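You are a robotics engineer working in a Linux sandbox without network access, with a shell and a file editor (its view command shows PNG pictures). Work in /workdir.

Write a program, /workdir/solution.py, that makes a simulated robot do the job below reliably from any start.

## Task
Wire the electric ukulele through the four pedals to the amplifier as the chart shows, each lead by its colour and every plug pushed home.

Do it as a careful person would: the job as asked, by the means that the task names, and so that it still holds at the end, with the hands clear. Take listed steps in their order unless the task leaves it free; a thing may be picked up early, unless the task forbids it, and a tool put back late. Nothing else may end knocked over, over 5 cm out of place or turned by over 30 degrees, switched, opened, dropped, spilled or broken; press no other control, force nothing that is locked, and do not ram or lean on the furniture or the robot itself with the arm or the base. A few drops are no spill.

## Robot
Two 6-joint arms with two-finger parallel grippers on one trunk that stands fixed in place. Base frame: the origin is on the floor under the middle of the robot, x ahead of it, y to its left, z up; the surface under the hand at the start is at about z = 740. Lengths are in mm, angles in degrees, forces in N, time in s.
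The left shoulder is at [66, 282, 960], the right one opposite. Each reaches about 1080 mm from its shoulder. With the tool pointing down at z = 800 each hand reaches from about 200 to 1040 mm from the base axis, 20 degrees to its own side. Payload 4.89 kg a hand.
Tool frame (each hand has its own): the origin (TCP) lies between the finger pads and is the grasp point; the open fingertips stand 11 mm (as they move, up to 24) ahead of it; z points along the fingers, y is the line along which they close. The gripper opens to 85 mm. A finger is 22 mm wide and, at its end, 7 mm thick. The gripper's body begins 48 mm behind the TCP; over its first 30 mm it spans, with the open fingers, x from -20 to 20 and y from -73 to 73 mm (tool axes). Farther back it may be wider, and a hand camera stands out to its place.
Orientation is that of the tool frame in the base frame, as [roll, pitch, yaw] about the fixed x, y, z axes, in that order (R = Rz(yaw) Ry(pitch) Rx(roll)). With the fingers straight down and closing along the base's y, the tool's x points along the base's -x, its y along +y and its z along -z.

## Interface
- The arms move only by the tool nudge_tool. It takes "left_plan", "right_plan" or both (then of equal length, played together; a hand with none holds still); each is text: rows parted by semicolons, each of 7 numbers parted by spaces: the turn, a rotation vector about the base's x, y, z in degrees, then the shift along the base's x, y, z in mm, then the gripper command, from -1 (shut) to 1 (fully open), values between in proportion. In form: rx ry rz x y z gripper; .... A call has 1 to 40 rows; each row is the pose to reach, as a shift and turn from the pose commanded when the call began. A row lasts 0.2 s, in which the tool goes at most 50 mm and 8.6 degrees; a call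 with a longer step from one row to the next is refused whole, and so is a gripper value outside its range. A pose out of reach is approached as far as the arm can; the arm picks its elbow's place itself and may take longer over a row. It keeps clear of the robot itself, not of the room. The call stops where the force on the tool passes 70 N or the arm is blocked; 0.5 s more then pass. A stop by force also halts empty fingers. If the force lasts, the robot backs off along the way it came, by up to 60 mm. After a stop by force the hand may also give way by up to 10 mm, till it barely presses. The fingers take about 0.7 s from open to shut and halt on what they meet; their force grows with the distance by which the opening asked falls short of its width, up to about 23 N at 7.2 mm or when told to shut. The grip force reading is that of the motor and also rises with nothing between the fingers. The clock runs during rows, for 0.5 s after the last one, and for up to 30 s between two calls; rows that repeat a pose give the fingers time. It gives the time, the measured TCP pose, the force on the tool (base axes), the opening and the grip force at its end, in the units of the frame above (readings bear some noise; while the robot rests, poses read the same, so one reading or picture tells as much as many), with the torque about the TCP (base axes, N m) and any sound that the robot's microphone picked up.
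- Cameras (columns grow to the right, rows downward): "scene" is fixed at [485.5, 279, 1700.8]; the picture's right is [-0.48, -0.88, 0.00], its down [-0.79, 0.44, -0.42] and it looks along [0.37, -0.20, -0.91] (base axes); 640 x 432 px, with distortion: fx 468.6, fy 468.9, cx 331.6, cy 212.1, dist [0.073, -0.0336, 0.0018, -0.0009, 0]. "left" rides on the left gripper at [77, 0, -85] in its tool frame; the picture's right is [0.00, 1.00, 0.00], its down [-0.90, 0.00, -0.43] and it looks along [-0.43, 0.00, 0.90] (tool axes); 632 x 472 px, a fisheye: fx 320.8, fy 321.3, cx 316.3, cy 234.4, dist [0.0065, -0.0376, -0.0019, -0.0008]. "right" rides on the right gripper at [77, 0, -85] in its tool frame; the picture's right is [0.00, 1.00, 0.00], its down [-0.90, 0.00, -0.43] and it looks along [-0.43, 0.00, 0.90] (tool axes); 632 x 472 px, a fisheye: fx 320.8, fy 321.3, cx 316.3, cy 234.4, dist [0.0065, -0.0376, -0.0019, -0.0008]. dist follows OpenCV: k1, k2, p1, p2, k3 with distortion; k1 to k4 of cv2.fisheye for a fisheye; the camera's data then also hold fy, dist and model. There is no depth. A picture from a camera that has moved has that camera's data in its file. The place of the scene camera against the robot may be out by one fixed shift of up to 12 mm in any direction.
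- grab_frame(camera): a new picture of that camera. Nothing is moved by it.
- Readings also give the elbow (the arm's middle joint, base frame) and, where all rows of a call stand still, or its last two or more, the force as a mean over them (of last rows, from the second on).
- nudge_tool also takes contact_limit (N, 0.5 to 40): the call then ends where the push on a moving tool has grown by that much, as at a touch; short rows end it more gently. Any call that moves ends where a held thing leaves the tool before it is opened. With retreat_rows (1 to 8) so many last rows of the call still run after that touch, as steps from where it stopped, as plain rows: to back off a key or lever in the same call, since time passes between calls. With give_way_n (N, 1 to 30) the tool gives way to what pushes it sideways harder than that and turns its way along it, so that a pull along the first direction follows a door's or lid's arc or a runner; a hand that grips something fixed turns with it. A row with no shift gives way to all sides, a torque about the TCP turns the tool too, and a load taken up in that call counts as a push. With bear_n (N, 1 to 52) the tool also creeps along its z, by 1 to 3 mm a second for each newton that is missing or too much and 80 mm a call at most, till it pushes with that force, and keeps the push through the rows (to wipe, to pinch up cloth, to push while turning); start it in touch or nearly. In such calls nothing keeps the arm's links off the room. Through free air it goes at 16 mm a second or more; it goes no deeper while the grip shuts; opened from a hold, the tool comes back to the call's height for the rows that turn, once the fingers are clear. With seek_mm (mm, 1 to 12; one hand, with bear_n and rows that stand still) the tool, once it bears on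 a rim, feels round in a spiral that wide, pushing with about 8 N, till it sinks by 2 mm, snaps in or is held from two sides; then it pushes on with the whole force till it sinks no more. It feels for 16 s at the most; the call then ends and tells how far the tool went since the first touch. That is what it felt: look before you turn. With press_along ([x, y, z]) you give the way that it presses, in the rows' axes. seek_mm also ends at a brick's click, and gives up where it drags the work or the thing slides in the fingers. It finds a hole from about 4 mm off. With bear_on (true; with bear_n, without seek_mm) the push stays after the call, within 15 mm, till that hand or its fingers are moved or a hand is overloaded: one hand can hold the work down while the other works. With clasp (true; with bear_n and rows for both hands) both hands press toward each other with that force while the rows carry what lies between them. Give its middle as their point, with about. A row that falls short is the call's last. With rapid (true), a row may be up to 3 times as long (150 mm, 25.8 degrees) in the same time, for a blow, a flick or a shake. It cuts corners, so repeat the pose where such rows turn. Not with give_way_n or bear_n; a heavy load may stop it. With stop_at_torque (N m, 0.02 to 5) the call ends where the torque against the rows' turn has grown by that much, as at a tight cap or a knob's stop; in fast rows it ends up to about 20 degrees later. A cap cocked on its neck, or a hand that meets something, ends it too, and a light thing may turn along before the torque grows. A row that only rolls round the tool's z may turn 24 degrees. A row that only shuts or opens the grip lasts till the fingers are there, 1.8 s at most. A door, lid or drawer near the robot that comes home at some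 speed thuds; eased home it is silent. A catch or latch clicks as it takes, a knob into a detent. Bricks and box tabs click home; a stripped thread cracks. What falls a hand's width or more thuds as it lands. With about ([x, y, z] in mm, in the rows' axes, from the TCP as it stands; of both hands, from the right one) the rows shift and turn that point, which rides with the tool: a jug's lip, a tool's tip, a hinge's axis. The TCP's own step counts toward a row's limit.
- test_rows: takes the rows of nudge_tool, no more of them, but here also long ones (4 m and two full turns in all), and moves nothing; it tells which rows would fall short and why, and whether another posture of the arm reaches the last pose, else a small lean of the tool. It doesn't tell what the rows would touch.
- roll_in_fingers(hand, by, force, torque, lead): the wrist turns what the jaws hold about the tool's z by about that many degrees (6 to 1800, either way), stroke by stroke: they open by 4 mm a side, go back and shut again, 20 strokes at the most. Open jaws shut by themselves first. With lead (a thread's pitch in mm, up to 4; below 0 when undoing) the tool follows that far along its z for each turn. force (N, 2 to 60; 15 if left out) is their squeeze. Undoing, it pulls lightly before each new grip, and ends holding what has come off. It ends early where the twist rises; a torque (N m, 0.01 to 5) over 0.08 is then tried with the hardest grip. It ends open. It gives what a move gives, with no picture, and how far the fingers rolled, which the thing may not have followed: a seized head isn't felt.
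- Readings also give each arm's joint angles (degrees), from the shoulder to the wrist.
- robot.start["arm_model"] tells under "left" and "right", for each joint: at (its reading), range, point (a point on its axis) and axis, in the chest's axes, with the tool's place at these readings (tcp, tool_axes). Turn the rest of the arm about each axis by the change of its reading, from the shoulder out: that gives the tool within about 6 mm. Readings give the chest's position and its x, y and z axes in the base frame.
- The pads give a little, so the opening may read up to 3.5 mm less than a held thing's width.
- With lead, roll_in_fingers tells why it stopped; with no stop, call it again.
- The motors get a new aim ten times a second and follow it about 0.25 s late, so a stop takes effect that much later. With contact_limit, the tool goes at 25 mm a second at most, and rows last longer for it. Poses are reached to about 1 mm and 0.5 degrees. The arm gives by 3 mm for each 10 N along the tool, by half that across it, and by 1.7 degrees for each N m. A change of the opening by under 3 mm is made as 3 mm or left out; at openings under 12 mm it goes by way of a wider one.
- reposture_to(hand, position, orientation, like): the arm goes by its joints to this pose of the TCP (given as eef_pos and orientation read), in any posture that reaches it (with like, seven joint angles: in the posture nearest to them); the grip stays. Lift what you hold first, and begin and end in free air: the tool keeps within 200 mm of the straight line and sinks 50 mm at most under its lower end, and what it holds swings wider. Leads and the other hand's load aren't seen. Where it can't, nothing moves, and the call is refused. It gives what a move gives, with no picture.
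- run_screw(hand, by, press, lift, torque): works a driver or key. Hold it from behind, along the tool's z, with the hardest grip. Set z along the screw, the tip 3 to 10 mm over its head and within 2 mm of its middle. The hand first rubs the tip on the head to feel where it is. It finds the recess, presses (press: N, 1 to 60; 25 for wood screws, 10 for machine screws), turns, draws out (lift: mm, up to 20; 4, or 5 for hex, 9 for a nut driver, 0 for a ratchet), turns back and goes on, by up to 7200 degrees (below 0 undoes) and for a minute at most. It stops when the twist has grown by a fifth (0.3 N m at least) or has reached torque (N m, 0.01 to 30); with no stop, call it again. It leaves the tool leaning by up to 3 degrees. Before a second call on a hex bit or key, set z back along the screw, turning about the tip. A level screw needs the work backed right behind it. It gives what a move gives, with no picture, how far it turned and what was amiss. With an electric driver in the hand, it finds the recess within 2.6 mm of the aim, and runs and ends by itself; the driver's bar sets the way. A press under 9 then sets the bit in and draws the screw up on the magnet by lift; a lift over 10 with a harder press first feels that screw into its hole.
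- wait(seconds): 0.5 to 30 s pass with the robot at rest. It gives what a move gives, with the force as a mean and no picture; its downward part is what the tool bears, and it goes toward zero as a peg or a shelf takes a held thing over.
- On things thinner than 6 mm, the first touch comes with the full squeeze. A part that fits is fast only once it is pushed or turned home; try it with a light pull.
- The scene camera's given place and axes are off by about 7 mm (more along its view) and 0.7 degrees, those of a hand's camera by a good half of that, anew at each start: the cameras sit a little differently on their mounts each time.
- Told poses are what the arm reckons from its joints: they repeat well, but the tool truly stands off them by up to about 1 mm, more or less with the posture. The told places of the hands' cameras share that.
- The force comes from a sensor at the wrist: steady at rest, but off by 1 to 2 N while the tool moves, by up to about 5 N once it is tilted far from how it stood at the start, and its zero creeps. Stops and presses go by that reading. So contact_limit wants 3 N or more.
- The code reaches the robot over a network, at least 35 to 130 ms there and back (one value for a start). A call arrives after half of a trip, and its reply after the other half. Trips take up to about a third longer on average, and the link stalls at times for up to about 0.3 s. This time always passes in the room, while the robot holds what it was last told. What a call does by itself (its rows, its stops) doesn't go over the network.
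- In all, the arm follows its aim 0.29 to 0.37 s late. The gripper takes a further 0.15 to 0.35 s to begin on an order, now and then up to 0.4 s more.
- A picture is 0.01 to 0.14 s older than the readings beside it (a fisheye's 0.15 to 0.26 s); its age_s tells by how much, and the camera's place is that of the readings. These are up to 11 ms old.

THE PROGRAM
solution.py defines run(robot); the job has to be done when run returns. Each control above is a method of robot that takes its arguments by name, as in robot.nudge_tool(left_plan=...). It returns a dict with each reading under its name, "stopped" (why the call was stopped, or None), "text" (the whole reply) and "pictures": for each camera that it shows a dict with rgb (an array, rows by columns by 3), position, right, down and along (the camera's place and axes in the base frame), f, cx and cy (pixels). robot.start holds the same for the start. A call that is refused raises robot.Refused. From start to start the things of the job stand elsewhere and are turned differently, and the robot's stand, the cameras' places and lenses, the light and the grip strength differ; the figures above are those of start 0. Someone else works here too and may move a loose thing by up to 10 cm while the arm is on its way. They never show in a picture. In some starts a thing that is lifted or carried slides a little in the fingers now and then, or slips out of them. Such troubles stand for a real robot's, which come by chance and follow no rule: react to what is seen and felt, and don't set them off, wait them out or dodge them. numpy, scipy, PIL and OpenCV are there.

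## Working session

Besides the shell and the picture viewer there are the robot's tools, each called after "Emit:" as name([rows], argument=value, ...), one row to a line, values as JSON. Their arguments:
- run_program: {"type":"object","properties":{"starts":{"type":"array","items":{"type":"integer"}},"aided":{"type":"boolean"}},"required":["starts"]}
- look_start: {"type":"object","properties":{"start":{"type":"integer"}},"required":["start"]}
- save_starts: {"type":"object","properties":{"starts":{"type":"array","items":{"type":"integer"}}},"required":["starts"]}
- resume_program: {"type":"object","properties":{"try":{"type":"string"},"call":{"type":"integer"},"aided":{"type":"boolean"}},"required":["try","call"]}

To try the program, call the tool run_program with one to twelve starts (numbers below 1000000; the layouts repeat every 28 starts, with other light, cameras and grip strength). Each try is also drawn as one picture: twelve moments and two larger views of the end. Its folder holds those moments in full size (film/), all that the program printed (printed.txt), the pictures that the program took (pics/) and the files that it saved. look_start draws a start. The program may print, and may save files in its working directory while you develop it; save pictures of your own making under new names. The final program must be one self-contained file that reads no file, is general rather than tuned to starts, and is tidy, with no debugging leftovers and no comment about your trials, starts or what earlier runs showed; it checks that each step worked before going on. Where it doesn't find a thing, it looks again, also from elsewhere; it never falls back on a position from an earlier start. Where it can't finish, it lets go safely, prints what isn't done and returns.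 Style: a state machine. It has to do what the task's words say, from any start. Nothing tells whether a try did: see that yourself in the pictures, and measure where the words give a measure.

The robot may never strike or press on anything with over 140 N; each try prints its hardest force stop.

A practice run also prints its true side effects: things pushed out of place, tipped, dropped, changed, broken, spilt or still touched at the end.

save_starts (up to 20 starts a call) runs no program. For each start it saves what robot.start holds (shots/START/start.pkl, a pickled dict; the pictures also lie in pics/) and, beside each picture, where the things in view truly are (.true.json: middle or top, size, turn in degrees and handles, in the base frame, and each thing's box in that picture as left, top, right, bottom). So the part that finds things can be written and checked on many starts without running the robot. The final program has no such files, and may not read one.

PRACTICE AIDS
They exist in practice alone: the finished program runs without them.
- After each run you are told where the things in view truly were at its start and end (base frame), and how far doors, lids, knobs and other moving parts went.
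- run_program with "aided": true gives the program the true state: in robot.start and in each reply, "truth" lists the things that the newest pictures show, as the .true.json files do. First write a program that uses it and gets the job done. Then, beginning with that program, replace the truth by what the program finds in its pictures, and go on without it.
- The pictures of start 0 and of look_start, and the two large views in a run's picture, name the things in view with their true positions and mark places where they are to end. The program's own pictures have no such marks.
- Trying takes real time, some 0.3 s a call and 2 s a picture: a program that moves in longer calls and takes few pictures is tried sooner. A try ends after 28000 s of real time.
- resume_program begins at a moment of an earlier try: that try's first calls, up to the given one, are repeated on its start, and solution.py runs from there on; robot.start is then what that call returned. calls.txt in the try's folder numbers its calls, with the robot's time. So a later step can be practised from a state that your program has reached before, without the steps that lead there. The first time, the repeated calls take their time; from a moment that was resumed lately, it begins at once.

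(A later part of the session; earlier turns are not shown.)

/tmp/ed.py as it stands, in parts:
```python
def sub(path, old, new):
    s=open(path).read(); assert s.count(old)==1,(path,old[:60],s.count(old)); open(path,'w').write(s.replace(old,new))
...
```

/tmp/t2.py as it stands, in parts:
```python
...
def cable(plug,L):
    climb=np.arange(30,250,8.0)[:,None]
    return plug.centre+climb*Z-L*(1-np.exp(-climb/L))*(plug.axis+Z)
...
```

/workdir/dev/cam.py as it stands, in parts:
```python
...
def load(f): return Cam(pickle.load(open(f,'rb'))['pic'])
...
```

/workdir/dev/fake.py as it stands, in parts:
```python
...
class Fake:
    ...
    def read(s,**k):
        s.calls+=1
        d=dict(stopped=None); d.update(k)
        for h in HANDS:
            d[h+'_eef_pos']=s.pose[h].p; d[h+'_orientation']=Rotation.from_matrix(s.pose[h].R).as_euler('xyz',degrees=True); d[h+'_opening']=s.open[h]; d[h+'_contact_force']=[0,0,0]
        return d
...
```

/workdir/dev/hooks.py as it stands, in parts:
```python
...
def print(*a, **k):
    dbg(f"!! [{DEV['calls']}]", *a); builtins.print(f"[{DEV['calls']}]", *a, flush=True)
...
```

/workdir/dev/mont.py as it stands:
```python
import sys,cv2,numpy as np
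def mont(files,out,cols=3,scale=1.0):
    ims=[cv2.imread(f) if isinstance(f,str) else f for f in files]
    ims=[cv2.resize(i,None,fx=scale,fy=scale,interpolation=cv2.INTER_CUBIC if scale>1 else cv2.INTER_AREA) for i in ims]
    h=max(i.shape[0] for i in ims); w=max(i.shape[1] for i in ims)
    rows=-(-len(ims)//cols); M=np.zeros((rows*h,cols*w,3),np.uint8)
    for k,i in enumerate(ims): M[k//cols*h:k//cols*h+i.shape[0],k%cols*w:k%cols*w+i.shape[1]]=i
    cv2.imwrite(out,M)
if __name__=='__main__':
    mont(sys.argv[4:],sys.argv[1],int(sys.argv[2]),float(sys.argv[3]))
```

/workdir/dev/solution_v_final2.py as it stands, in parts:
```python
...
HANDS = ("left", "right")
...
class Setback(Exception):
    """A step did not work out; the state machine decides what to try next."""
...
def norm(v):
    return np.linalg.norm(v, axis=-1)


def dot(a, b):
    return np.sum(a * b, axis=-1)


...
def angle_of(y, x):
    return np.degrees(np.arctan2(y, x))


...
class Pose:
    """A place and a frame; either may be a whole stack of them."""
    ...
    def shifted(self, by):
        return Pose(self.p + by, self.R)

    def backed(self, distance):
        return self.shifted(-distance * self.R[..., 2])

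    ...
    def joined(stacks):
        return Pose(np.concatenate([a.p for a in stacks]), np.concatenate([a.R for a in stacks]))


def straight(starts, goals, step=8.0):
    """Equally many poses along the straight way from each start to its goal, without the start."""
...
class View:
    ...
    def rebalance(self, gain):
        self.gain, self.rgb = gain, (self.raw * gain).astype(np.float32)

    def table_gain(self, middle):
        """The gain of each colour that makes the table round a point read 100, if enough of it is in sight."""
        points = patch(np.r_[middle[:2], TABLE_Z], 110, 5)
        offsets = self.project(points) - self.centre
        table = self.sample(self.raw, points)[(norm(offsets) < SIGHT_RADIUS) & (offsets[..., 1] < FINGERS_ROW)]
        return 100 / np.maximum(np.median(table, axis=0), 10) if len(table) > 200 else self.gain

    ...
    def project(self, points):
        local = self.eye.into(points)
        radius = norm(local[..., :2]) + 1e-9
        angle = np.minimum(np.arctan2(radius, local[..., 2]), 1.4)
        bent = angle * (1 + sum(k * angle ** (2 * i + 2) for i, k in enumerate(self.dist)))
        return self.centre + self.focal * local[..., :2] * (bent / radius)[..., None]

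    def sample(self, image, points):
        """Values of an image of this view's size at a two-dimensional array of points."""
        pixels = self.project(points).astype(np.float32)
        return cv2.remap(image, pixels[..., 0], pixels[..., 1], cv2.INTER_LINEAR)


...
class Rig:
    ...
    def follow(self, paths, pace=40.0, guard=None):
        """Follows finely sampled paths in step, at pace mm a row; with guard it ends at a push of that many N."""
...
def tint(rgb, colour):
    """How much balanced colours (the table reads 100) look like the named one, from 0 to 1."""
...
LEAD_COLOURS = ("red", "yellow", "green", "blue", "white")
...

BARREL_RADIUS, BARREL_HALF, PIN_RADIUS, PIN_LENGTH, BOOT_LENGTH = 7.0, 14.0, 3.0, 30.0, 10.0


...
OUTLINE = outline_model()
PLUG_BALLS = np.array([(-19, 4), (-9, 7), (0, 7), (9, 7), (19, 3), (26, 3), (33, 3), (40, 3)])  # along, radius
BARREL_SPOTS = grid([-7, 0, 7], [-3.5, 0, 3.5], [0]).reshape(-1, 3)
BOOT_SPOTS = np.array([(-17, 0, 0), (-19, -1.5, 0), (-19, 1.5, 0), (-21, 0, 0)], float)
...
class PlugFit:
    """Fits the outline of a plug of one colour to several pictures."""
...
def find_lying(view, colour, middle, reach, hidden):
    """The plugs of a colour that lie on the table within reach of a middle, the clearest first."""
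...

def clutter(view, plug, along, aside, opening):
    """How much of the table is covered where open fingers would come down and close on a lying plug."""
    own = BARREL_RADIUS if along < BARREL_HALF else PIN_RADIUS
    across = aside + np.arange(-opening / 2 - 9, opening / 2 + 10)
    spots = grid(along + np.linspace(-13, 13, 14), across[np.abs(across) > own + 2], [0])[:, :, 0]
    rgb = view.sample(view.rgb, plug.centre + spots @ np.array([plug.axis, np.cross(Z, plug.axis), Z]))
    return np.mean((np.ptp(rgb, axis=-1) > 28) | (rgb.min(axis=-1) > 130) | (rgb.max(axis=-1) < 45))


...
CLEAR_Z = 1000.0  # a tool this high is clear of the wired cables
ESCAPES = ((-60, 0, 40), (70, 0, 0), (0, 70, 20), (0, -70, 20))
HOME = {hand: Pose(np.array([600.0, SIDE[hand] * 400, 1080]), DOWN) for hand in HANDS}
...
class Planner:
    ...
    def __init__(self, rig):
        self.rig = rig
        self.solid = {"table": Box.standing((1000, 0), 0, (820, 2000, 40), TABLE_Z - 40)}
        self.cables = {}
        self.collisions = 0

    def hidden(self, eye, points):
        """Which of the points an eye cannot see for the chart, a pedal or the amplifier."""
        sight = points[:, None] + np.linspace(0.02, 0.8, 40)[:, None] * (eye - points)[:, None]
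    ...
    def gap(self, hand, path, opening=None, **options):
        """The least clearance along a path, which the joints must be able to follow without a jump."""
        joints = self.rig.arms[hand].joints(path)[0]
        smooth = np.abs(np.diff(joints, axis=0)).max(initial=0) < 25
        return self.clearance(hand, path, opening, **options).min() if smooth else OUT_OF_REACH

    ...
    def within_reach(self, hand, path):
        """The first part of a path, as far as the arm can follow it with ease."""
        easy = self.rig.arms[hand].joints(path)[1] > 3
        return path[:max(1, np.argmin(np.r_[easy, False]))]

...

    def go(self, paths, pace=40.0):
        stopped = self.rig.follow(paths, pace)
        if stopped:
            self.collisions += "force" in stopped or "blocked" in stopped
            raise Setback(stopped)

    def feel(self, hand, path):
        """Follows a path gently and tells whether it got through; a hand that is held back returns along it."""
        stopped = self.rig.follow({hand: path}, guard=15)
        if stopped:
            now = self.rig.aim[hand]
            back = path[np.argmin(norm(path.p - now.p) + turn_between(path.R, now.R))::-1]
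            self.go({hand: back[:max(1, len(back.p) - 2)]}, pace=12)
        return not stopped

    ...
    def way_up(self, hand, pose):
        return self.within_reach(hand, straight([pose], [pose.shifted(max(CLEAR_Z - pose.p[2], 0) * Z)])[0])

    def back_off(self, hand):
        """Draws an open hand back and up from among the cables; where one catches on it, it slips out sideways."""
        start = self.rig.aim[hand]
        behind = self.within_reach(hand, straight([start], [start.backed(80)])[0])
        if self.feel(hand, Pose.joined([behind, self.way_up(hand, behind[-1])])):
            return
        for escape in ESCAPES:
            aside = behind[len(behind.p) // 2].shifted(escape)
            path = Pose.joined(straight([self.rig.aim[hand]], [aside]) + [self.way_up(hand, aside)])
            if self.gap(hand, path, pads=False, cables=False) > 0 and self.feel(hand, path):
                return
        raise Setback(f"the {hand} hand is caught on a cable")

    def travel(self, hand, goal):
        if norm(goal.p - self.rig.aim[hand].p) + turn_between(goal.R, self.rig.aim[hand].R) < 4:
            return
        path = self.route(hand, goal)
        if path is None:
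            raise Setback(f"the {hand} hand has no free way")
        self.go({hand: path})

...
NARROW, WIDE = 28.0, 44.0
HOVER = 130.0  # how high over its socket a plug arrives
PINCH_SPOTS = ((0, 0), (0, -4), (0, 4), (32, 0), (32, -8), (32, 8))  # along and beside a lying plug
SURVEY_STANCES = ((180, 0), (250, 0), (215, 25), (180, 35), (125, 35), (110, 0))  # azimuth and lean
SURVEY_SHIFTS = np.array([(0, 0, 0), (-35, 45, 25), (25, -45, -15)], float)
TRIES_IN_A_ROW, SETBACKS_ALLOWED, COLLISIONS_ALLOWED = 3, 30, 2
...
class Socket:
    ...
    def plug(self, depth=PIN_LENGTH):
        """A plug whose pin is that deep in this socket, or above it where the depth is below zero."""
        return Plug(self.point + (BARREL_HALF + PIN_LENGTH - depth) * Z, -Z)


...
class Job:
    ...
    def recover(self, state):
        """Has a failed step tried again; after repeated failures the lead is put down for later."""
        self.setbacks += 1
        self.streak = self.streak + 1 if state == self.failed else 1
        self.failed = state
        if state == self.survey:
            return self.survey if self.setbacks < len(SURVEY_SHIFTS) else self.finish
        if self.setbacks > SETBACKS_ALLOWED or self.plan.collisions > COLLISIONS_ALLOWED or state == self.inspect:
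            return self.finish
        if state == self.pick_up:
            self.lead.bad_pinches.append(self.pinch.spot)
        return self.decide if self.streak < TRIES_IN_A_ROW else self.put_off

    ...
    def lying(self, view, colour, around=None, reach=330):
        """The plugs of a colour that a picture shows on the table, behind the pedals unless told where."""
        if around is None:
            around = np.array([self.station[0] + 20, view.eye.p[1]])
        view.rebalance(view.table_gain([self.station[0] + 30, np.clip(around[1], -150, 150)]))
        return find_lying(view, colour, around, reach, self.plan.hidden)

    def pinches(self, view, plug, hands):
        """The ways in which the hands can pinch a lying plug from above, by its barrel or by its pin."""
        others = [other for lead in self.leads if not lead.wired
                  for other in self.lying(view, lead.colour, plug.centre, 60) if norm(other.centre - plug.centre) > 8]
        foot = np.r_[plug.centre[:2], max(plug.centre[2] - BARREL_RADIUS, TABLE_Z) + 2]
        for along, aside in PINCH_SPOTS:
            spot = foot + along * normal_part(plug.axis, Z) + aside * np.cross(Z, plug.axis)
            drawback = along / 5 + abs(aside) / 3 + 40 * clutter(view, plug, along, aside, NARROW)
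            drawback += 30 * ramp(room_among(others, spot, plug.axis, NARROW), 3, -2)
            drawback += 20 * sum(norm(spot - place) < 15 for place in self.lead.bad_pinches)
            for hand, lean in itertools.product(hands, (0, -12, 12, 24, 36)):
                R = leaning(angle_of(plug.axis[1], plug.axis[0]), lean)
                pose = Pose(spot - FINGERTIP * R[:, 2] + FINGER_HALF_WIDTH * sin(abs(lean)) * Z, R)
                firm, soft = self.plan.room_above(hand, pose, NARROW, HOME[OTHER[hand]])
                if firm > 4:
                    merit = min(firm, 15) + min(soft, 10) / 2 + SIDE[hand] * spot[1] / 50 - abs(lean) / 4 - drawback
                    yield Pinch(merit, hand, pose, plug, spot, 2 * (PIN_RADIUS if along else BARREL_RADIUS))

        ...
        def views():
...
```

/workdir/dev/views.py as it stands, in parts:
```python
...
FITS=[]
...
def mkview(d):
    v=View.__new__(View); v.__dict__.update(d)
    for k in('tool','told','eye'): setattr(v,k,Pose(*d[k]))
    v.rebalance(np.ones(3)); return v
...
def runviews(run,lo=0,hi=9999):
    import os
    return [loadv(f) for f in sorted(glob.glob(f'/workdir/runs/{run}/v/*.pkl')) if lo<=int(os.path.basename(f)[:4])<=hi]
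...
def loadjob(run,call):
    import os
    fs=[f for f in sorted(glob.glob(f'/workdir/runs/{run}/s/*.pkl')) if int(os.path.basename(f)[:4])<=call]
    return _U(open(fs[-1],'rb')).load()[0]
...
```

View /tmp/a.png

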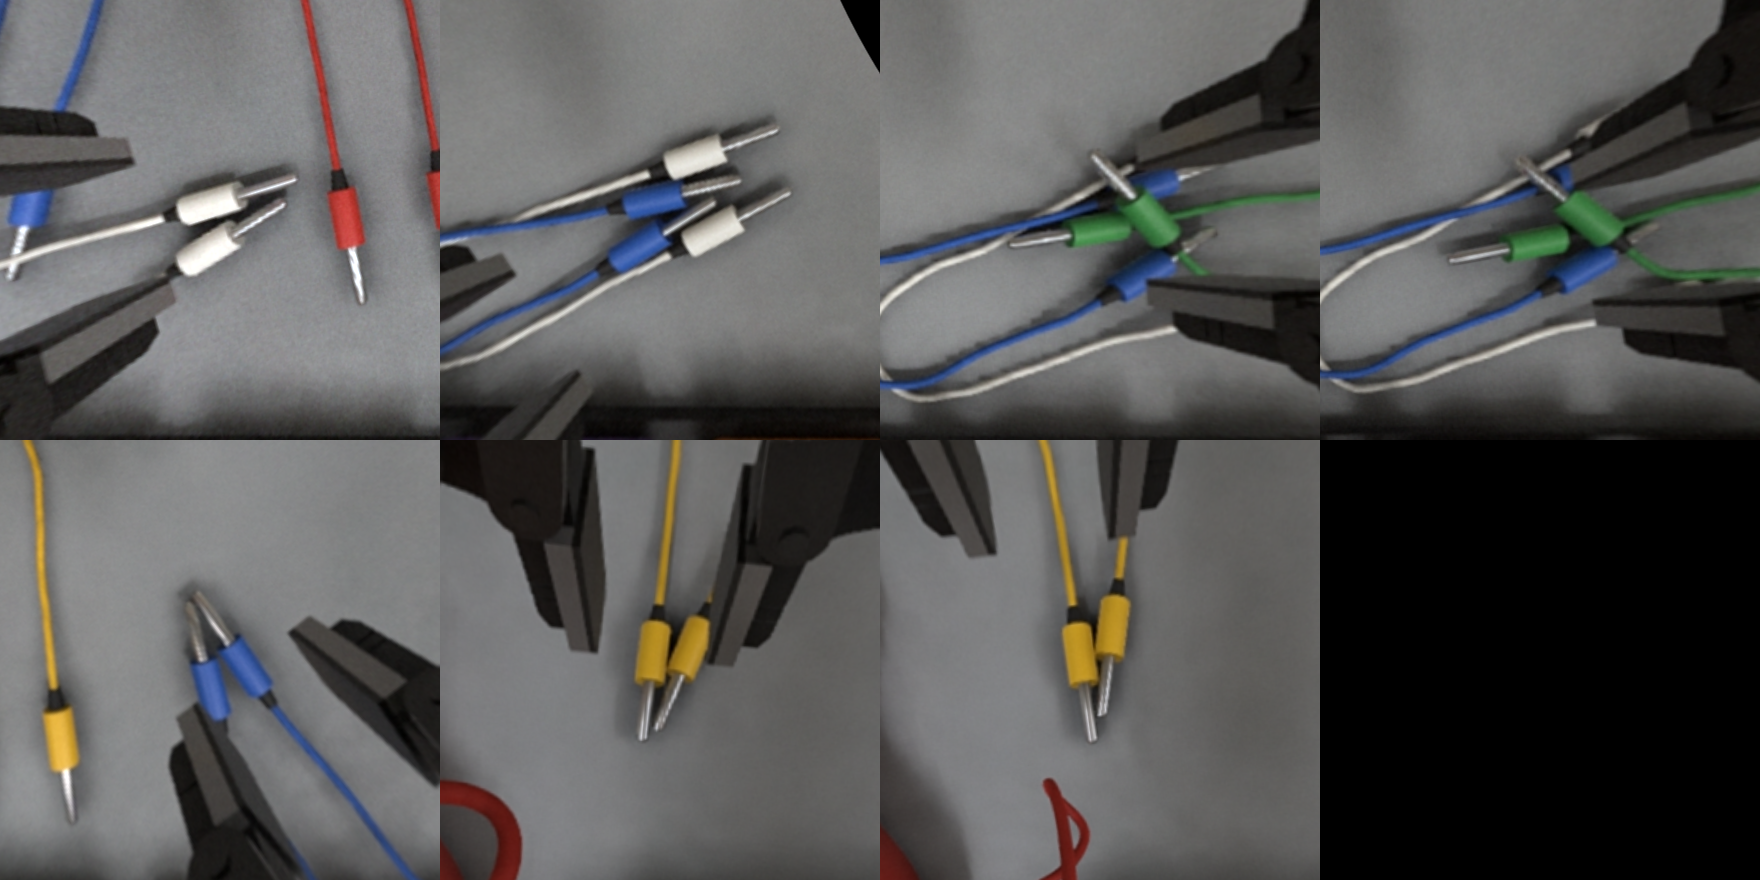

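```bash
cd /workdir; cat dev/ed.py; cat > dev/e.py <<'E'
from ed import *
sub(P,'''    def go(self, paths, pace=40.0):
        stopped = self.rig.follow(paths, pace)
''','''    def go(self, paths, pace=40.0):
        stopped = self.rig.follow(paths, pace, guard=SNAG if self.caught else None)
''')
sub(P,'''guard=15)''','''guard=SNAG)''')
sub(P,'''ESCAPES = (''','''SNAG = 15.0  # the pull on a hand that tells of a caught cable
ESCAPES = (''')
sub(P,'''        self.collisions = 0

''','''        self.collisions = 0
        self.caught = False  # whether a hand hangs in a cable, which a brisk move would tear

''')
s=open(P).read()
a=s.index('    def back_off(self, hand):'); b=s.index('    def travel(self')
s=s[:a]+'''    def ways_out(self, hand):
        """Paths from among the cables: first straight back and up, then by way of places to each side."""
        start = self.rig.aim[hand]
        behind = self.within_reach(hand, straight([start], [start.backed(80)])[0])
        yield Pose.joined([behind, self.way_up(hand, behind[-1])])
        for escape in ESCAPES:
            aside = behind[len(behind.p) // 2].shifted(escape)
            path = Pose.joined(straight([self.rig.aim[hand]], [aside]) + [self.way_up(hand, aside)])
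            if self.gap(hand, path, pads=False, cables=False) > 0:
                yield path

    def back_off(self, hand):
        """Draws an open hand from among the cables; where one catches on it, it works itself free."""
        if not any(self.feel(hand, path) for _ in range(3) for path in self.ways_out(hand)):
            self.caught = True
            raise Setback(f"the {hand} hand is caught on a cable")

'''+s[b:]
open(P,'w').write(s)
sub(J,'''        if self.setbacks > SETBACKS_ALLOWED or self.plan.collisions > COLLISIONS_ALLOWED or state == self.inspect:
''','''        unsafe = self.plan.caught or self.plan.collisions > COLLISIONS_ALLOWED
        if unsafe or self.setbacks > SETBACKS_ALLOWED or state == self.inspect:
''')
sub(J,'''PINCH_SPOTS = ((0, 0), (0, -4), (0, 4), (32, 0), (32, -8), (32, 8))  # along and beside a lying plug
''','''PINCH_PARTS = ((0, BARREL_RADIUS, 4), (32, PIN_RADIUS, 8), (-42, CABLE_RADIUS, 7))  # place, radius and side play
PINCH_SPOTS = [(along, side * play, radius) for along, radius, play in PINCH_PARTS for side in (0, -1, 1)]
PINCH_LEANS = (0, 12, -12, 24, -24, 36, -36)
''')
sub(J,'''from above, by its barrel or by its pin."""''','''from above: by its barrel, its pin or its cable."""''')
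sub(J,'''        for along, aside in PINCH_SPOTS:''','''        for along, aside, radius in PINCH_SPOTS:''')
sub(J,'''drawback = along / 5 + abs(aside) / 3 + 40 * clutter(view, plug, along, aside, NARROW)''','''drawback = abs(along) / 5 + abs(aside) / 3 + 40 * clutter(view, plug, along, aside, radius, NARROW)''')
sub(J,'''itertools.product(hands, (0, -12, 12, 24, 36))''','''itertools.product(hands, PINCH_LEANS)''')
sub(J,'''spot, 2 * (PIN_RADIUS if along else BARREL_RADIUS))''','''spot, 2 * radius)''')
sub(G,'''def clutter(view, plug, along, aside, opening):
    """How much of the table is covered where open fingers would come down and close on a lying plug."""
    own = BARREL_RADIUS if along < BARREL_HALF else PIN_RADIUS
''','''def clutter(view, plug, along, aside, radius, opening):
    """How much of the table is covered where open fingers would come down and close on a part of a lying plug."""
''')
sub(G,'''np.abs(across) > own + 2''','''np.abs(across) > radius + 2''')
sub(G,'''BARREL_RADIUS, BARREL_HALF, PIN_RADIUS, PIN_LENGTH, BOOT_LENGTH = 7.0, 14.0, 3.0, 30.0, 10.0
''','''BARREL_RADIUS, PIN_RADIUS, CABLE_RADIUS = 7.0, 3.0, 2.0
BARREL_HALF, PIN_LENGTH, BOOT_LENGTH = 14.0, 30.0, 10.0
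''')
sub(G,'''PLUG_BALLS = np.array([(-19, 4), (-9, 7), (0, 7), (9, 7), (19, 3), (26, 3), (33, 3), (40, 3)])  # along, radius
''','''PLUG_BALLS = np.array([(along, CABLE_RADIUS) for along in range(-54, -20, 8)]  # along the axis, and radius
                      + [(-19, 4), (-9, 7), (0, 7), (9, 7), (19, 3), (26, 3), (33, 3), (40, 3)])
''')
E
dev/py e.py; cat > dev/t.py <<'E'
from views import *
import time
for run,lo,hi,c in (('033_start525',74,92,'white'),('033_start525',220,240,'blue'),('033_start525',280,313,'green'),('033_start510',250,266,'blue'),('033_start500',304,346,'yellow'),('033_start500',448,470,'yellow')):
    job=loadjob(run,hi); job.lead.bad_pinches=[]
    for v in runviews(run,lo,hi):
        if v.colour!=c or v.state not in('find','pick_up'): continue
        t=time.time()
        ps=job.lying(v,c) if v.state=='find' else job.lying(v,c,job.pinch.plug.centre,70)
        pin=[q for p in ps for q in job.pinches(v,p,HANDS)]
        out=[]
        for w in (14,6,4):
            b=max([q for q in pin if q.width==w],key=lambda q:q.merit,default=None)
            out.append(b and (round(b.merit),b.spot[:2].round().astype(int).tolist()))
        print(run,v.call,v.state,[(p.centre[:2].round().astype(int).tolist(),round(angle_of(p.axis[1],p.axis[0]))) for p in ps],out,round(time.time()-t,1))
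E
dev/py t.py
```

```text
def sub(path, old, new):
    s=open(path).read(); assert s.count(old)==1,(path,old[:60],s.count(old)); open(path,'w').write(s.replace(old,new))
def between(path,a,b,new):
    s=open(path).read(); i=s.index(a); j=s.index(b,i); open(path,'w').write(s[:i]+new+s[j:])
C,R,S,G,P,J=['/workdir/src/'+n+'.py' for n in '10_core 20_rig 30_sight 40_plugs 50_plan 60_job'.split()]
033_start525 81 find [([837, 3], -57), ([858, 2], -73)] [(-18, [833, 1]), (-16, [868, -29]), (12, [814, 38])] 3.4
033_start525 85 find [([837, 3], -56), ([859, 3], -70)] [(-17, [833, 1]), (-17, [870, -27]), (12, [814, 38])] 3.5
033_start525 88 pick_up [([859, 2], -73), ([837, 3], -58)] [(-19, [834, 1]), (-20, [868, -29]), (12, [847, 42])] 3.0
033_start525 228 find [([822, 34], -59), ([846, 25], -91)] [(-20, [818, 32]), (-32, [838, -7]), (10, [800, 70])] 3.7
033_start525 232 find [([823, 35], -57), ([846, 27], -76)] [(-20, [819, 33]), (-36, [862, -2]), (9, [800, 70])] 3.8
033_start525 236 pick_up [([846, 27], -77), ([821, 33], -59)] [(-17, [817, 31]), (-36, [861, -2]), (10, [799, 69])] 3.5
033_start525 288 find [([858, 42], 50)] [(-39, [858, 42]), (-15, [879, 67]), (-26, [831, 10])] 2.5
033_start525 291 find [([857, 32], 41), ([844, 55], 94)] [(-20, [844, 55]), (12, [842, 87]), (-25, [825, 4])] 4.3
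033_start525 294 pick_up [([850, 32], -129), ([844, 55], -98)] [(-25, [844, 55]), (-29, [829, 7]), (-20, [876, 65])] 4.0
033_start525 302 find [([849, 38], 51), ([832, 55], 99)] [(-22, [832, 55]), (10, [819, 86]), (-28, [823, 6])] 4.5
033_start525 306 find [([848, 31], 49), ([832, 55], 100)] [(-21, [832, 55]), (-5, [819, 85]), (-24, [821, -1])] 4.1
033_start525 309 pick_up [([845, 28], 47), ([833, 56], 100)] [(-27, [833, 56]), (2, [867, 51]), (1, [817, -3])] 3.9
033_start510 255 find [([849, 14], 13), ([859, -2], 37)] [(-21, [848, 18]), (-20, [884, 17]), (12, [825, -27])] 2.8
033_start510 259 find [([849, 13], 16), ([860, -4], 35)] [(-20, [848, 17]), (-22, [886, 15]), (12, [825, -28])] 2.5
033_start510 263 pick_up [([860, -4], 34), ([848, 13], 14)] [(-18, [847, 17]), (-21, [887, 14]), (12, [825, -27])] 2.5
033_start500 307 find [([869, 104], 157), ([867, 123], 173)] [(-21, [868, 101]), (-20, [840, 117]), (14, [908, 118])] 2.8
033_start500 311 find [([870, 104], 150), ([867, 121], 174)] [(-24, [868, 100]), (-17, [835, 125]), (11, [909, 117])] 2.8
033_start500 315 pick_up [([867, 124], 173), ([869, 106], 158)] [(-22, [868, 128]), (-19, [835, 128]), (12, [910, 125])] 2.6
033_start500 324 find [([876, 111], 161), ([868, 129], 178)] [(-20, [875, 107]), (-21, [846, 121]), (12, [910, 135])] 2.9
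033_start500 327 find [([877, 109], 154), ([869, 127], 177)] [(-23, [876, 106]), (-18, [837, 129]), (11, [911, 132])] 2.9
033_start500 331 pick_up [([877, 111], 161), ([869, 129], 178)] [(-20, [869, 133]), (-18, [837, 130]), (12, [911, 135])] 2.7
033_start500 338 find [([868, 129], 178), ([877, 112], -23)] [(-20, [876, 108]), (11, [907, 99]), (12, [911, 134])] 2.8
033_start500 341 find [([877, 110], 153), ([869, 127], 180)] [(-22, [876, 106]), (-18, [837, 128]), (12, [911, 127])] 2.8
033_start500 346 pick_up [([877, 111], 158), ([869, 129], 179)] [(-23, [876, 108]), (-18, [837, 130]), (12, [911, 135])] 2.6
033_start500 451 find [([868, 129], 178), ([877, 112], -24)] [(-19, [875, 108]), (12, [906, 99]), (12, [910, 134])] 2.6
033_start500 455 find [([877, 109], 152), ([869, 127], 178)] [(-23, [875, 106]), (-17, [837, 128]), (12, [911, 126])] 2.6
033_start500 458 find [([869, 129], 178), ([877, 111], 162)] [(-20, [869, 133]), (-18, [837, 130]), (12, [912, 135])] 2.6
033_start500 461 find [] [None, None, None] 0.2
033_start500 466 pick_up [([877, 111], 159), ([869, 129], 179)] [(-23, [875, 107]), (-18, [837, 130]), (12, [911, 135])] 2.6
```

```bash
cd /workdir; cat dev/lyeval.py; sed -n 1,60p src/30_sight.py; cat > dev/t.py <<'E'
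from views import *
import views
for run,calls,c in (('033_start500',(338,451,474,488,592,635,647,648),'yellow'),('033_start525',(291,294,302),'green')):
  for call in calls:
    job=loadjob(run,call)
    for v in runviews(run,call,call):
        FITS.clear()
        ps=job.lying(v,c) if v.state=='find' else job.lying(v,c,job.pinch.plug.centre,70)
        print(run,v.call,v.state)
        paint=PlugFit([v],c,shaded=False).layers[0][1]
        for p,q in FITS[:5]:
            pin=v.sample(paint,(p.centre+np.arange(28,43,2)[:,None]*p.axis)[None]).mean()
            cab=v.sample(paint,(p.centre-np.arange(28,43,2)[:,None]*p.axis)[None]).mean()
            print('   ',p.centre.round(),round(angle_of(p.axis[1],p.axis[0])),np.round(q,2),round(np.dot(q,[1,.3,.2,0]),2),'pin',round(pin,2),'cable',round(cab,2))
E
dev/py t.py
```

```text
import views,sys,os; from views import *
from multiprocessing import Pool
class Refused(Exception): pass
views.Refused=Refused
JOBS={}
def hid(f):
    run=f.split('/')[3]
    if run not in JOBS: JOBS[run]=loadjob(run,9999).plan.hidden
    return JOBS[run]
def one(f):
    d=pickle.load(open(f,'rb'))
    if d['state'] not in('find','pick_up') or not d.get('truth'): return []
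    v=mkview(d); v.rebalance(d['gain']); out=[]
    T=[t for t in d['truth'] if t['name'].endswith(' plug') and t['centre'][2]<753]
    for c in LEAD_COLOURS:
        ts=[np.array(t['centre'],float) for t in T if t['name']==c+' plug']
        if d['state']=='find': around,reach=np.array([847,v.eye.p[1]]),330
        else:
            if not ts: continue
            around,reach=min(ts,key=lambda t:norm(v.project(t)-v.centre)),70
            if norm(v.project(around)-v.centre)>130: continue
        v.rebalance(d['gain']); v.rebalance(v.table_gain([857,np.clip(around[1],-150,150)]))
        ps=find_lying(v,c,around,reach,hid(f))
        for t in ts:
            o=v.project(t)-v.centre
            if np.abs(t[:2]-around[:2]).max()<reach-15 and norm(o)<220 and o[1]<30:
                e=[p.centre+10*p.axis-t for p in ps]; i=np.argmin(norm(np.array(e))) if e else None
                out.append((d['state'],'true',f,c,float(norm(e[i])) if e else 999,float(e[i]@ps[i].axis) if e else 0,float(unit(t-v.eye.p)@ps[i].axis) if e else 0))
        for p in ps:
            if any(norm(p.centre+10*p.axis-np.array(t['centre']))<12 for t in d['truth'] if t['name']==c+' plug'): continue
            if min([norm(p.centre+10*p.axis-t) for t in ts] or [999])>10 and 760<p.centre[0]<1050 and ts: out.append((d['state'],'false',f,c,0,0,0))
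    return out
if __name__=='__main__':
    fs=sorted(glob.glob('/workdir/runs/0[123]*/v/*.pkl')); fs=[f for f in fs if f[14:17]>='017' and (len(sys.argv)<3 or f[14:17]>=sys.argv[2])]
    with Pool(2) as P: R=sum(P.map(one,fs,8),[])
    pickle.dump(R,open('/tmp/ly_'+sys.argv[1]+'.pkl','wb'))
    for st in('find','pick_up'):
        t=np.array([r[4:] for r in R if r[:2]==(st,'true')]); ok=t[:,0]<10
        print(st,len(t),'found',ok.sum(),'err',np.percentile(t[ok,0],[50,90,99,100]).round(1),'along',np.percentile(t[ok,1],[0,1,10,50,90,99,100]).round(1),'false',sum(r[:2]==(st,'false') for r in R))
# ------------------------------------------------------------------------------- colours, patterns

HUES = {"red": (1, 10), "orange": (30, 12), "yellow": (48, 9), "green": (128, 24),
        "teal": (180, 14), "blue": (218, 14), "purple": (267, 18)}


def ramp(value, low, high):
    return np.clip((value - low) / (high - low), 0, 1)


def tint(rgb, colour):
    """How much balanced colours (the table reads 100) look like the named one, from 0 to 1."""
    hue, saturation, value = np.moveaxis(cv2.cvtColor(rgb, cv2.COLOR_RGB2HSV), -1, 0)
    if colour == "white":
        return ramp(rgb.min(axis=-1), 90, 165) * ramp(saturation, 0.4, 0.25)
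    if colour == "black":
        return ramp(value, 75, 45)
    middle, width = HUES[colour]
    off = np.abs((hue - middle + 180) % 360 - 180)
    return ramp(saturation, 0.22, 0.5) * ramp(off, width + 7, width) * ramp(value, 18, 32)


def grid(*axes):
    return np.stack(np.meshgrid(*axes, indexing="ij"), -1).astype(float)


def patch(middle, reach, step):
    """A level square of points round a middle."""
    span = np.arange(-reach, reach + step / 2, step)
    return np.asarray(middle, float) + grid(span, span, [0])[:, :, 0]


def peaks(score, radius, floor):
    """Indices of the local maxima above a floor, the best first."""
    found = np.argwhere((score >= maximum_filter(score, 2 * radius + 1)) & (score > floor))
    return [tuple(i) for i in found[np.argsort(-score[tuple(found.T)])]]


def match(views, images, bright, dim, xs, ys, yaws):
    """Place (x, y, yaw) and contrast of the best fit of a pattern of bright and dim points."""
    points = np.vstack([bright, dim])

    def contrast(places, yaw):
        spots = places[:, None] + points @ turn(Z, yaw).T
        values = np.mean([view.sample(image, spots) for view, image in zip(views, images)], axis=0)
        high, low = values[:, :len(bright)], values[:, len(bright):]
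        return high.mean(axis=1) - low.mean(axis=1) - 0.3 * (high.std(axis=1) + low.std(axis=1))

    steps = np.array([xs[1] - xs[0], ys[1] - ys[0], yaws[1] - yaws[0]], float)
    for _ in range(4):
        places = grid(xs, ys, [0]).reshape(-1, 3)
        scores = np.array([contrast(places, yaw) for yaw in yaws])
        i, j = np.unravel_index(scores.argmax(), scores.shape)
        best = np.r_[places[j, :2], yaws[i]]
        steps /= 2
        xs, ys, yaws = best[:, None] + steps[:, None] * np.arange(-4, 5)
    return best, scores.max()


# ----------------------------------------------------------------------------------------- sockets
033_start500 338 find
    [877. 110. 747.] 161 [0.49 1.   0.89 0.31] 0.97 pin 0.0 cable 1.0
    [876. 110. 748.] 162 [0.49 1.   0.89 0.32] 0.97 pin 0.0 cable 1.0
    [868. 129. 747.] 178 [0.46 1.   0.89 0.18] 0.94 pin 0.0 cable 1.0
    [868. 129. 748.] 178 [0.46 1.   0.89 0.18] 0.94 pin 0.0 cable 1.0
    [867. 129. 750.] 178 [0.46 1.   0.89 0.18] 0.93 pin 0.0 cable 1.0
033_start500 451 find
    [877. 110. 747.] 162 [0.51 1.   0.89 0.31] 0.99 pin 0.0 cable 1.0
    [876. 110. 748.] 162 [0.51 1.   0.89 0.3 ] 0.98 pin 0.0 cable 1.0
    [868. 129. 748.] 178 [0.47 1.   0.91 0.19] 0.96 pin 0.0 cable 1.0
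    [868. 129. 749.] 178 [0.47 1.   0.91 0.19] 0.95 pin 0.0 cable 1.0
    [868. 126. 748.] 5 [0.42 1.   0.93 0.22] 0.91 pin 0.93 cable 0.0
033_start500 474 find
    [876. 110. 748.] 162 [0.52 1.   0.9  0.31] 1.0 pin 0.0 cable 1.0
    [876. 110. 747.] 162 [0.52 1.   0.89 0.31] 1.0 pin 0.0 cable 1.0
    [869. 129. 747.] 178 [0.49 1.   0.95 0.22] 0.98 pin 0.0 cable 1.0
    [869. 129. 747.] 178 [0.49 1.   0.94 0.22] 0.98 pin 0.0 cable 1.0
    [868. 127. 748.] 8 [0.42 1.   0.98 0.37] 0.92 pin 0.0 cable 0.0
033_start500 488 find
    [881. 117. 747.] 167 [0.49 1.   0.85 0.31] 0.96 pin 0.0 cable 1.0
    [881. 117. 748.] 167 [0.49 1.   0.86 0.3 ] 0.96 pin 0.0 cable 1.0
    [870. 134. 747.] -177 [0.47 1.   0.86 0.18] 0.94 pin 0.0 cable 1.0
    [869. 134. 749.] -177 [0.47 1.   0.86 0.18] 0.94 pin 0.0 cable 1.0
    [870. 134. 748.] -177 [0.47 1.   0.85 0.18] 0.94 pin 0.0 cable 1.0
033_start500 592 find
    [885. 122. 747.] 170 [0.48 1.   0.81 0.33] 0.94 pin 0.0 cable 1.0
    [871. 139. 748.] -175 [0.46 1.   0.87 0.17] 0.94 pin 0.0 cable 1.0
    [872. 139. 747.] -175 [0.46 1.   0.87 0.17] 0.93 pin 0.0 cable 1.0
    [871. 137. 747.] 11 [0.42 1.   0.71 0.17] 0.86 pin 0.97 cable 0.0
    [871. 137. 748.] 11 [0.42 1.   0.71 0.17] 0.86 pin 0.97 cable 0.0
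033_start500 647 pick_up
    [885. 122. 748.] 169 [0.56 1.   1.   0.3 ] 1.06 pin 0.0 cable 1.0
    [872. 139. 748.] -173 [0.54 1.   1.   0.17] 1.04 pin 0.0 cable 1.0
    [872. 139. 747.] -173 [0.54 1.   1.   0.17] 1.04 pin 0.0 cable 1.0
    [872. 138. 748.] 12 [0.46 1.   0.7  0.17] 0.9 pin 0.98 cable 0.0
    [885. 123. 747.] -18 [0.48 1.   0.53 0.21] 0.88 pin 0.0 cable 0.25
033_start525 291 find
    [857.  32. 748.] 41 [0.4  0.84 0.98 0.14] 0.85 pin 0.0 cable 0.5
    [855.  33. 747.] -110 [0.34 0.86 0.99 0.19] 0.8 pin 0.0 cable 0.0
    [844.  55. 747.] 94 [0.36 0.87 0.75 0.03] 0.77 pin 0.0 cable 0.36
    [846.  55. 747.] 84 [0.33 0.85 0.86 0.07] 0.76 pin 0.0 cable 0.21
    [857.  40. 748.] 157 [0.3  0.82 1.   0.16] 0.75 pin 0.0 cable 0.0
033_start525 294 pick_up
    [849.  31. 748.] -128 [0.35 0.87 1.   0.16] 0.81 pin 0.14 cable 0.0
    [852.  30. 749.] 41 [0.37 0.77 1.   0.21] 0.8 pin 0.0 cable 0.34
    [844.  55. 747.] -98 [0.34 0.85 1.   0.21] 0.79 pin 0.66 cable 0.0
    [846.  52. 747.] -95 [0.31 0.88 0.98 0.27] 0.77 pin 0.43 cable 0.0
    [845.  56. 747.] 79 [0.33 0.85 0.89 0.  ] 0.76 pin 0.0 cable 0.6
033_start525 302 find
    [849.  38. 747.] 51 [0.37 1.   1.   0.08] 0.87 pin 0.0 cable 0.7
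    [847.  36. 751.] 51 [0.37 0.99 1.   0.08] 0.87 pin 0.0 cable 0.69
    [832.  55. 747.] 99 [0.38 0.92 0.96 0.  ] 0.85 pin 0.0 cable 0.19
    [851.  41. 747.] 13 [0.3  0.91 1.   0.09] 0.78 pin 0.0 cable 0.0
    [854.  44. 747.] -129 [0.37 0.99 0.   0.14] 0.67 pin 0.51 cable 0.0
```

```bash
cd /workdir; cat > dev/lydump.py <<'E'
import views,sys,os; from views import *
from multiprocessing import Pool
class Refused(Exception): pass
views.Refused=Refused
JOBS={}
def hid(f):
    run=f.split('/')[3]
    if run not in JOBS: JOBS[run]=loadjob(run,9999).plan.hidden
    return JOBS[run]
def one(f):
    d=pickle.load(open(f,'rb'))
    if d['state'] not in('find','pick_up') or not d.get('truth'): return []
    v=mkview(d); v.rebalance(d['gain']); out=[]
    T=[t for t in d['truth'] if t['name'].endswith(' plug') and t['centre'][2]<753]
    for c in LEAD_COLOURS:
        ts=[np.array(t['centre'],float) for t in T if t['name']==c+' plug']
        if d['state']=='find': around,reach=np.array([847,v.eye.p[1]]),330
        else:
            if not ts: continue
            around,reach=min(ts,key=lambda t:norm(v.project(t)-v.centre)),70
            if norm(v.project(around)-v.centre)>130: continue
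        v.rebalance(d['gain']); v.rebalance(v.table_gain([857,np.clip(around[1],-150,150)]))
        FITS.clear(); find_lying(v,c,around,reach,hid(f))
        paint=tint(cv2.GaussianBlur(v.rgb,(0,0),0.7),c).astype(np.float32)
        fits=[]
        for p,q in FITS:
            line=lambda s: float(v.sample(paint,(p.centre+s*np.arange(28,43,2)[:,None]*p.axis)[None]).mean())
            fits.append((p.centre,p.axis,np.r_[q,line(1),line(-1)]))
        vis=[t for t in ts if np.abs(t[:2]-around[:2]).max()<reach-15 and norm(v.project(t)-v.centre)<220 and (v.project(t)-v.centre)[1]<30]
        out.append(dict(state=d['state'],f=f,c=c,fits=fits,vis=vis,lying=ts,all=[np.array(t['centre'],float) for t in d['truth'] if t['name']==c+' plug']))
    return out
if __name__=='__main__':
    fs=sorted(glob.glob('/workdir/runs/0[123]*/v/*.pkl')); fs=[f for f in fs if f[14:17]>='017' and f[14:17]<'035']
    with Pool(2) as P: R=sum(P.map(one,fs,8),[])
    pickle.dump(R,open('/tmp/lydump.pkl','wb')); print(len(R))
E
time dev/py lydump.py
```

```text
Still running in the background as job /tmp/bash_jobs.1000/d8f82a54a623 (pid 9685).
```

```bash
cd /workdir; cat /tmp/bash_jobs.1000/d8f82a54a623/stdout; cat > dev/lyrule.py <<'E'
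import pickle,numpy as np
R=pickle.load(open('/tmp/lydump.pkl','rb'))
norm=lambda v: np.linalg.norm(v,axis=-1)
def ev(name,w=(1,.3,.2,0,0,0),spill=.3,block=False,extra=lambda q:True,show=False):
    S={}
    for r in R:
        s=S.setdefault(r['state'],dict(vis=0,found=0,rev=0,false=0))
        acc=[];seen=[]
        for c,a,q in sorted(r['fits'],key=lambda f:-f[2]@w):
            base=q[0]>.33 and q[1]>.5 and q[2]>.2
            apart=all(norm(c-o)>12 for o in (seen if block else [x[0] for x in acc]))
            if base and q[3]<spill and apart and extra(q): acc.append((c,a,q))
            if base: seen.append(c)
        acc=acc[:2]
        for t in r['vis']:
            s['vis']+=1; s['found']+=any(norm(c+10*a-t)<10 for c,a,q in acc)
        for c,a,q in acc:
            if not r['all'] or any(norm(c+10*a-t)<12 for t in r['all']) or not 760<c[0]<1050: continue
            k='rev' if any(norm(c-10*a-t)<12 for t in r['all']) else 'false'
            if k=='false' and not r['lying']: continue
            s[k]+=1
            if show: print('   ',k,r['f'][14:],r['c'],c.round(),q.round(2))
    print(name,S)
ev('now'); ev('block',block=True)
for sp in (.35,.4,.45): ev(f'spill{sp}',spill=sp); ev(f'spill{sp} block',spill=sp,block=True)
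for k in (.1,.2): 
  for sp in (.3,.4): ev(f'tail{k} spill{sp}',w=(1,.3,.2,0,-k,k),spill=sp); ev(f'cableonly{k} spill{sp}',w=(1,.3,.2,0,0,k),spill=sp)
ev('spill-cable',w=(1,.3,.2,0,0,.1),spill=1,extra=lambda q:q[3]<.3+.1*q[5],show=True)
E
dev/py lyrule.py
```

```text
3643
now {'find': {'vis': 1619, 'found': 1492, 'rev': 36, 'false': 23}, 'pick_up': {'vis': 610, 'found': 594, 'rev': 10, 'false': 3}}
block {'find': {'vis': 1619, 'found': 1492, 'rev': 29, 'false': 14}, 'pick_up': {'vis': 610, 'found': 593, 'rev': 10, 'false': 3}}
spill0.35 {'find': {'vis': 1619, 'found': 1504, 'rev': 31, 'false': 22}, 'pick_up': {'vis': 610, 'found': 593, 'rev': 11, 'false': 3}}
spill0.35 block {'find': {'vis': 1619, 'found': 1504, 'rev': 30, 'false': 15}, 'pick_up': {'vis': 610, 'found': 593, 'rev': 11, 'false': 3}}
spill0.4 {'find': {'vis': 1619, 'found': 1504, 'rev': 31, 'false': 22}, 'pick_up': {'vis': 610, 'found': 593, 'rev': 11, 'false': 3}}
spill0.4 block {'find': {'vis': 1619, 'found': 1504, 'rev': 30, 'false': 14}, 'pick_up': {'vis': 610, 'found': 593, 'rev': 11, 'false': 3}}
spill0.45 {'find': {'vis': 1619, 'found': 1503, 'rev': 30, 'false': 22}, 'pick_up': {'vis': 610, 'found': 593, 'rev': 12, 'false': 3}}
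spill0.45 block {'find': {'vis': 1619, 'found': 1504, 'rev': 30, 'false': 14}, 'pick_up': {'vis': 610, 'found': 593, 'rev': 11, 'false': 3}}
tail0.1 spill0.3 {'find': {'vis': 1619, 'found': 1495, 'rev': 29, 'false': 22}, 'pick_up': {'vis': 610, 'found': 594, 'rev': 7, 'false': 4}}
cableonly0.1 spill0.3 {'find': {'vis': 1619, 'found': 1495, 'rev': 31, 'false': 23}, 'pick_up': {'vis': 610, 'found': 594, 'rev': 7, 'false': 4}}
tail0.1 spill0.4 {'find': {'vis': 1619, 'found': 1508, 'rev': 23, 'false': 12}, 'pick_up': {'vis': 610, 'found': 593, 'rev': 8, 'false': 4}}
cableonly0.1 spill0.4 {'find': {'vis': 1619, 'found': 1508, 'rev': 26, 'false': 22}, 'pick_up': {'vis': 610, 'found': 593, 'rev': 8, 'false': 4}}
tail0.2 spill0.3 {'find': {'vis': 1619, 'found': 1490, 'rev': 32, 'false': 22}, 'pick_up': {'vis': 610, 'found': 594, 'rev': 7, 'false': 4}}
cableonly0.2 spill0.3 {'find': {'vis': 1619, 'found': 1495, 'rev': 29, 'false': 23}, 'pick_up': {'vis': 610, 'found': 594, 'rev': 7, 'false': 4}}
tail0.2 spill0.4 {'find': {'vis': 1619, 'found': 1503, 'rev': 26, 'false': 12}, 'pick_up': {'vis': 610, 'found': 593, 'rev': 8, 'false': 4}}
cableonly0.2 spill0.4 {'find': {'vis': 1619, 'found': 1508, 'rev': 24, 'false': 22}, 'pick_up': {'vis': 610, 'found': 593, 'rev': 8, 'false': 4}}
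    rev 017_start0/v/0327.pkl white [820. 132. 747.] [0.34 0.55 0.37 0.17 0.02 0.  ]
    false 017_start26/v/0180.pkl white [1035. -182.  749.] [0.36 0.65 0.99 0.16 0.   0.53]
    rev 017_start34/v/0189.pkl blue [818.  39. 747.] [0.35 1.   0.22 0.1  0.   0.  ]
    rev 017_start43/v/0368.pkl white [830.  88. 748.] [0.4  0.55 0.84 0.1  0.   0.02]
    rev 018_start1/v/0177.pkl green [ 806. -121.  747.] [0.36 0.65 0.97 0.01 0.23 0.  ]
    false 018_start19/v/0351.pkl white [1044. -281.  747.] [0.4  1.   0.77 0.3  0.05 0.  ]
    rev 018_start19/v/0354.pkl blue [807.  18. 747.] [0.36 0.68 0.31 0.   0.   0.  ]
    false 018_start19/v/0488.pkl white [1044. -281.  747.] [0.41 1.   0.73 0.29 0.04 0.  ]
    rev 018_start23/v/0480.pkl blue [843.  -4. 747.] [0.38 1.   0.24 0.17 1.   0.  ]
    rev 018_start23/v/0484.pkl blue [842.  -4. 747.] [0.37 1.   1.   0.17 0.   0.  ]
    rev 018_start27/v/0439.pkl white [819.  23. 748.] [0.44 0.87 0.45 0.19 0.   0.15]
    rev 018_start27/v/0449.pkl white [820.  24. 747.] [0.45 0.9  0.56 0.18 0.   0.14]
    rev 018_start27/v/0462.pkl white [819.  23. 748.] [0.45 0.87 0.6  0.21 0.   0.14]
    rev 018_start27/v/0471.pkl white [816.  26. 747.] [0.35 0.86 0.94 0.26 0.   0.18]
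    rev 018_start27/v/0484.pkl white [819.  23. 749.] [0.45 0.87 0.58 0.21 0.   0.13]
    rev 018_start27/v/0496.pkl white [815.  26. 747.] [0.35 0.84 0.92 0.26 0.   0.15]
    rev 018_start27/v/0505.pkl white [818.  22. 747.] [0.43 0.87 0.64 0.21 0.   0.  ]
    rev 018_start27/v/0518.pkl white [819.  23. 748.] [0.45 0.88 0.58 0.18 0.   0.12]
    rev 018_start27/v/0531.pkl white [819.  24. 748.] [0.45 0.89 0.55 0.21 0.   0.13]
    rev 018_start27/v/0541.pkl white [820.  24. 748.] [0.45 0.86 0.58 0.21 0.   0.11]
    rev 018_start27/v/0551.pkl white [819.  23. 749.] [0.46 0.9  0.44 0.21 0.   0.14]
    rev 018_start8/v/0184.pkl white [846. -54. 747.] [0.42 0.87 0.62 0.05 0.67 0.  ]
    false 021_start2/v/0497.pkl white [811.  76. 747.] [0.38 0.83 1.   0.22 0.   0.07]
    rev 021_start2/v/0508.pkl white [795.  33. 747.] [0.35 0.78 0.48 0.05 0.   0.  ]
    false 022_start2/v/0700.pkl white [ 767. -245.  747.] [0.37 0.84 0.77 0.08 1.   0.  ]
    false 022_start2/v/0713.pkl white [ 768. -246.  747.] [0.36 0.85 0.71 0.09 1.   0.  ]
    false 022_start2/v/0725.pkl white [ 768. -246.  747.] [0.37 0.85 0.75 0.07 1.   0.  ]
    false 022_start2/v/0737.pkl white [ 762. -250.  747.] [0.37 0.85 0.83 0.17 1.   0.  ]
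    false 022_start2/v/0749.pkl white [ 767. -245.  747.] [0.35 0.85 0.69 0.09 1.   0.  ]
    false 022_start2/v/0773.pkl white [ 768. -245.  747.] [0.37 0.84 0.77 0.08 1.   0.  ]
    false 022_start2/v/0797.pkl white [ 768. -245.  747.] [0.36 0.86 0.71 0.09 1.   0.  ]
    false 022_start2/v/0809.pkl white [ 768. -245.  747.] [0.37 0.83 0.72 0.07 1.   0.  ]
    false 022_start2/v/0821.pkl white [ 768. -246.  747.] [0.37 0.85 0.74 0.08 1.   0.  ]
    false 022_start2/v/0833.pkl white [ 768. -246.  747.] [0.36 0.83 0.76 0.07 1.   0.  ]
    false 022_start2/v/0845.pkl white [ 768. -246.  748.] [0.37 0.85 0.75 0.08 1.   0.  ]
    false 022_start2/v/0857.pkl white [ 767. -246.  747.] [0.35 0.85 0.7  0.1  1.   0.  ]
    false 022_start2/v/0869.pkl white [ 768. -246.  747.] [0.35 0.85 0.74 0.08 1.   0.  ]
    false 022_start2/v/0893.pkl white [ 762. -250.  747.] [0.37 0.89 0.81 0.17 1.   0.  ]
    false 022_start2/v/0905.pkl white [ 768. -246.  747.] [0.36 0.86 0.77 0.08 1.   0.  ]
    false 022_start2/v/0917.pkl white [ 768. -246.  747.] [0.37 0.84 0.74 0.07 1.   0.  ]
    rev 024_start32/v/0490.pkl yellow [953.  30. 747.] [0.37 1.   0.93 0.02 0.92 0.  ]
    rev 024_start32/v/0504.pkl yellow [893. -28. 751.] [0.36 1.   0.85 0.01 0.91 0.  ]
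    rev 024_start32/v/0520.pkl yellow [953.  30. 747.] [0.37 1.   0.9  0.02 0.93 0.  ]
    rev 024_start37/v/0286.pkl yellow [870. 242. 747.] [0.36 1.   0.69 0.06 0.   0.  ]
    false 024_start37/v/0348.pkl white [869. -94. 747.] [0.38 0.68 0.49 0.03 1.   0.  ]
    rev 024_start42/v/0045.pkl white [805.  27. 749.] [0.33 0.89 0.73 0.09 0.   0.  ]
    rev 033_start500/v/0061.pkl blue [842.  84. 748.] [0.36 0.67 0.92 0.09 0.   0.  ]
    false 033_start500/v/0147.pkl blue [856.  80. 747.] [0.34 0.85 0.99 0.03 0.   0.  ]
    false 033_start510/v/0068.pkl yellow [832.  91. 748.] [0.36 0.56 0.58 0.   0.06 0.  ]
    false 033_start525/v/0288.pkl green [858.  42. 748.] [0.36 0.97 0.99 0.16 0.   0.52]
    rev 033_start525/v/0288.pkl blue [868.  28. 747.] [0.34 0.99 0.58 0.   0.   0.  ]
    false 033_start525/v/0291.pkl green [856.  32. 748.] [0.4  0.84 0.98 0.14 0.   0.49]
    false 033_start525/v/0294.pkl green [852.  30. 749.] [0.37 0.77 1.   0.21 0.   0.38]
    rev 033_start525/v/0294.pkl green [844.  55. 747.] [0.34 0.85 1.   0.21 0.67 0.  ]
    false 033_start525/v/0294.pkl blue [855.  67. 748.] [0.34 0.64 1.   0.   0.76 0.55]
    rev 033_start525/v/0302.pkl blue [868.  28. 748.] [0.33 1.   0.45 0.05 0.   0.  ]
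    rev 033_start525/v/0316.pkl blue [866.  29. 747.] [0.35 1.   0.51 0.08 0.   0.  ]
    rev 033_start525/v/0406.pkl blue [866.  24. 747.] [0.44 0.83 1.   0.17 0.   0.  ]
spill-cable {'find': {'vis': 1619, 'found': 1508, 'rev': 24, 'false': 23}, 'pick_up': {'vis': 610, 'found': 594, 'rev': 7, 'false': 4}}
```

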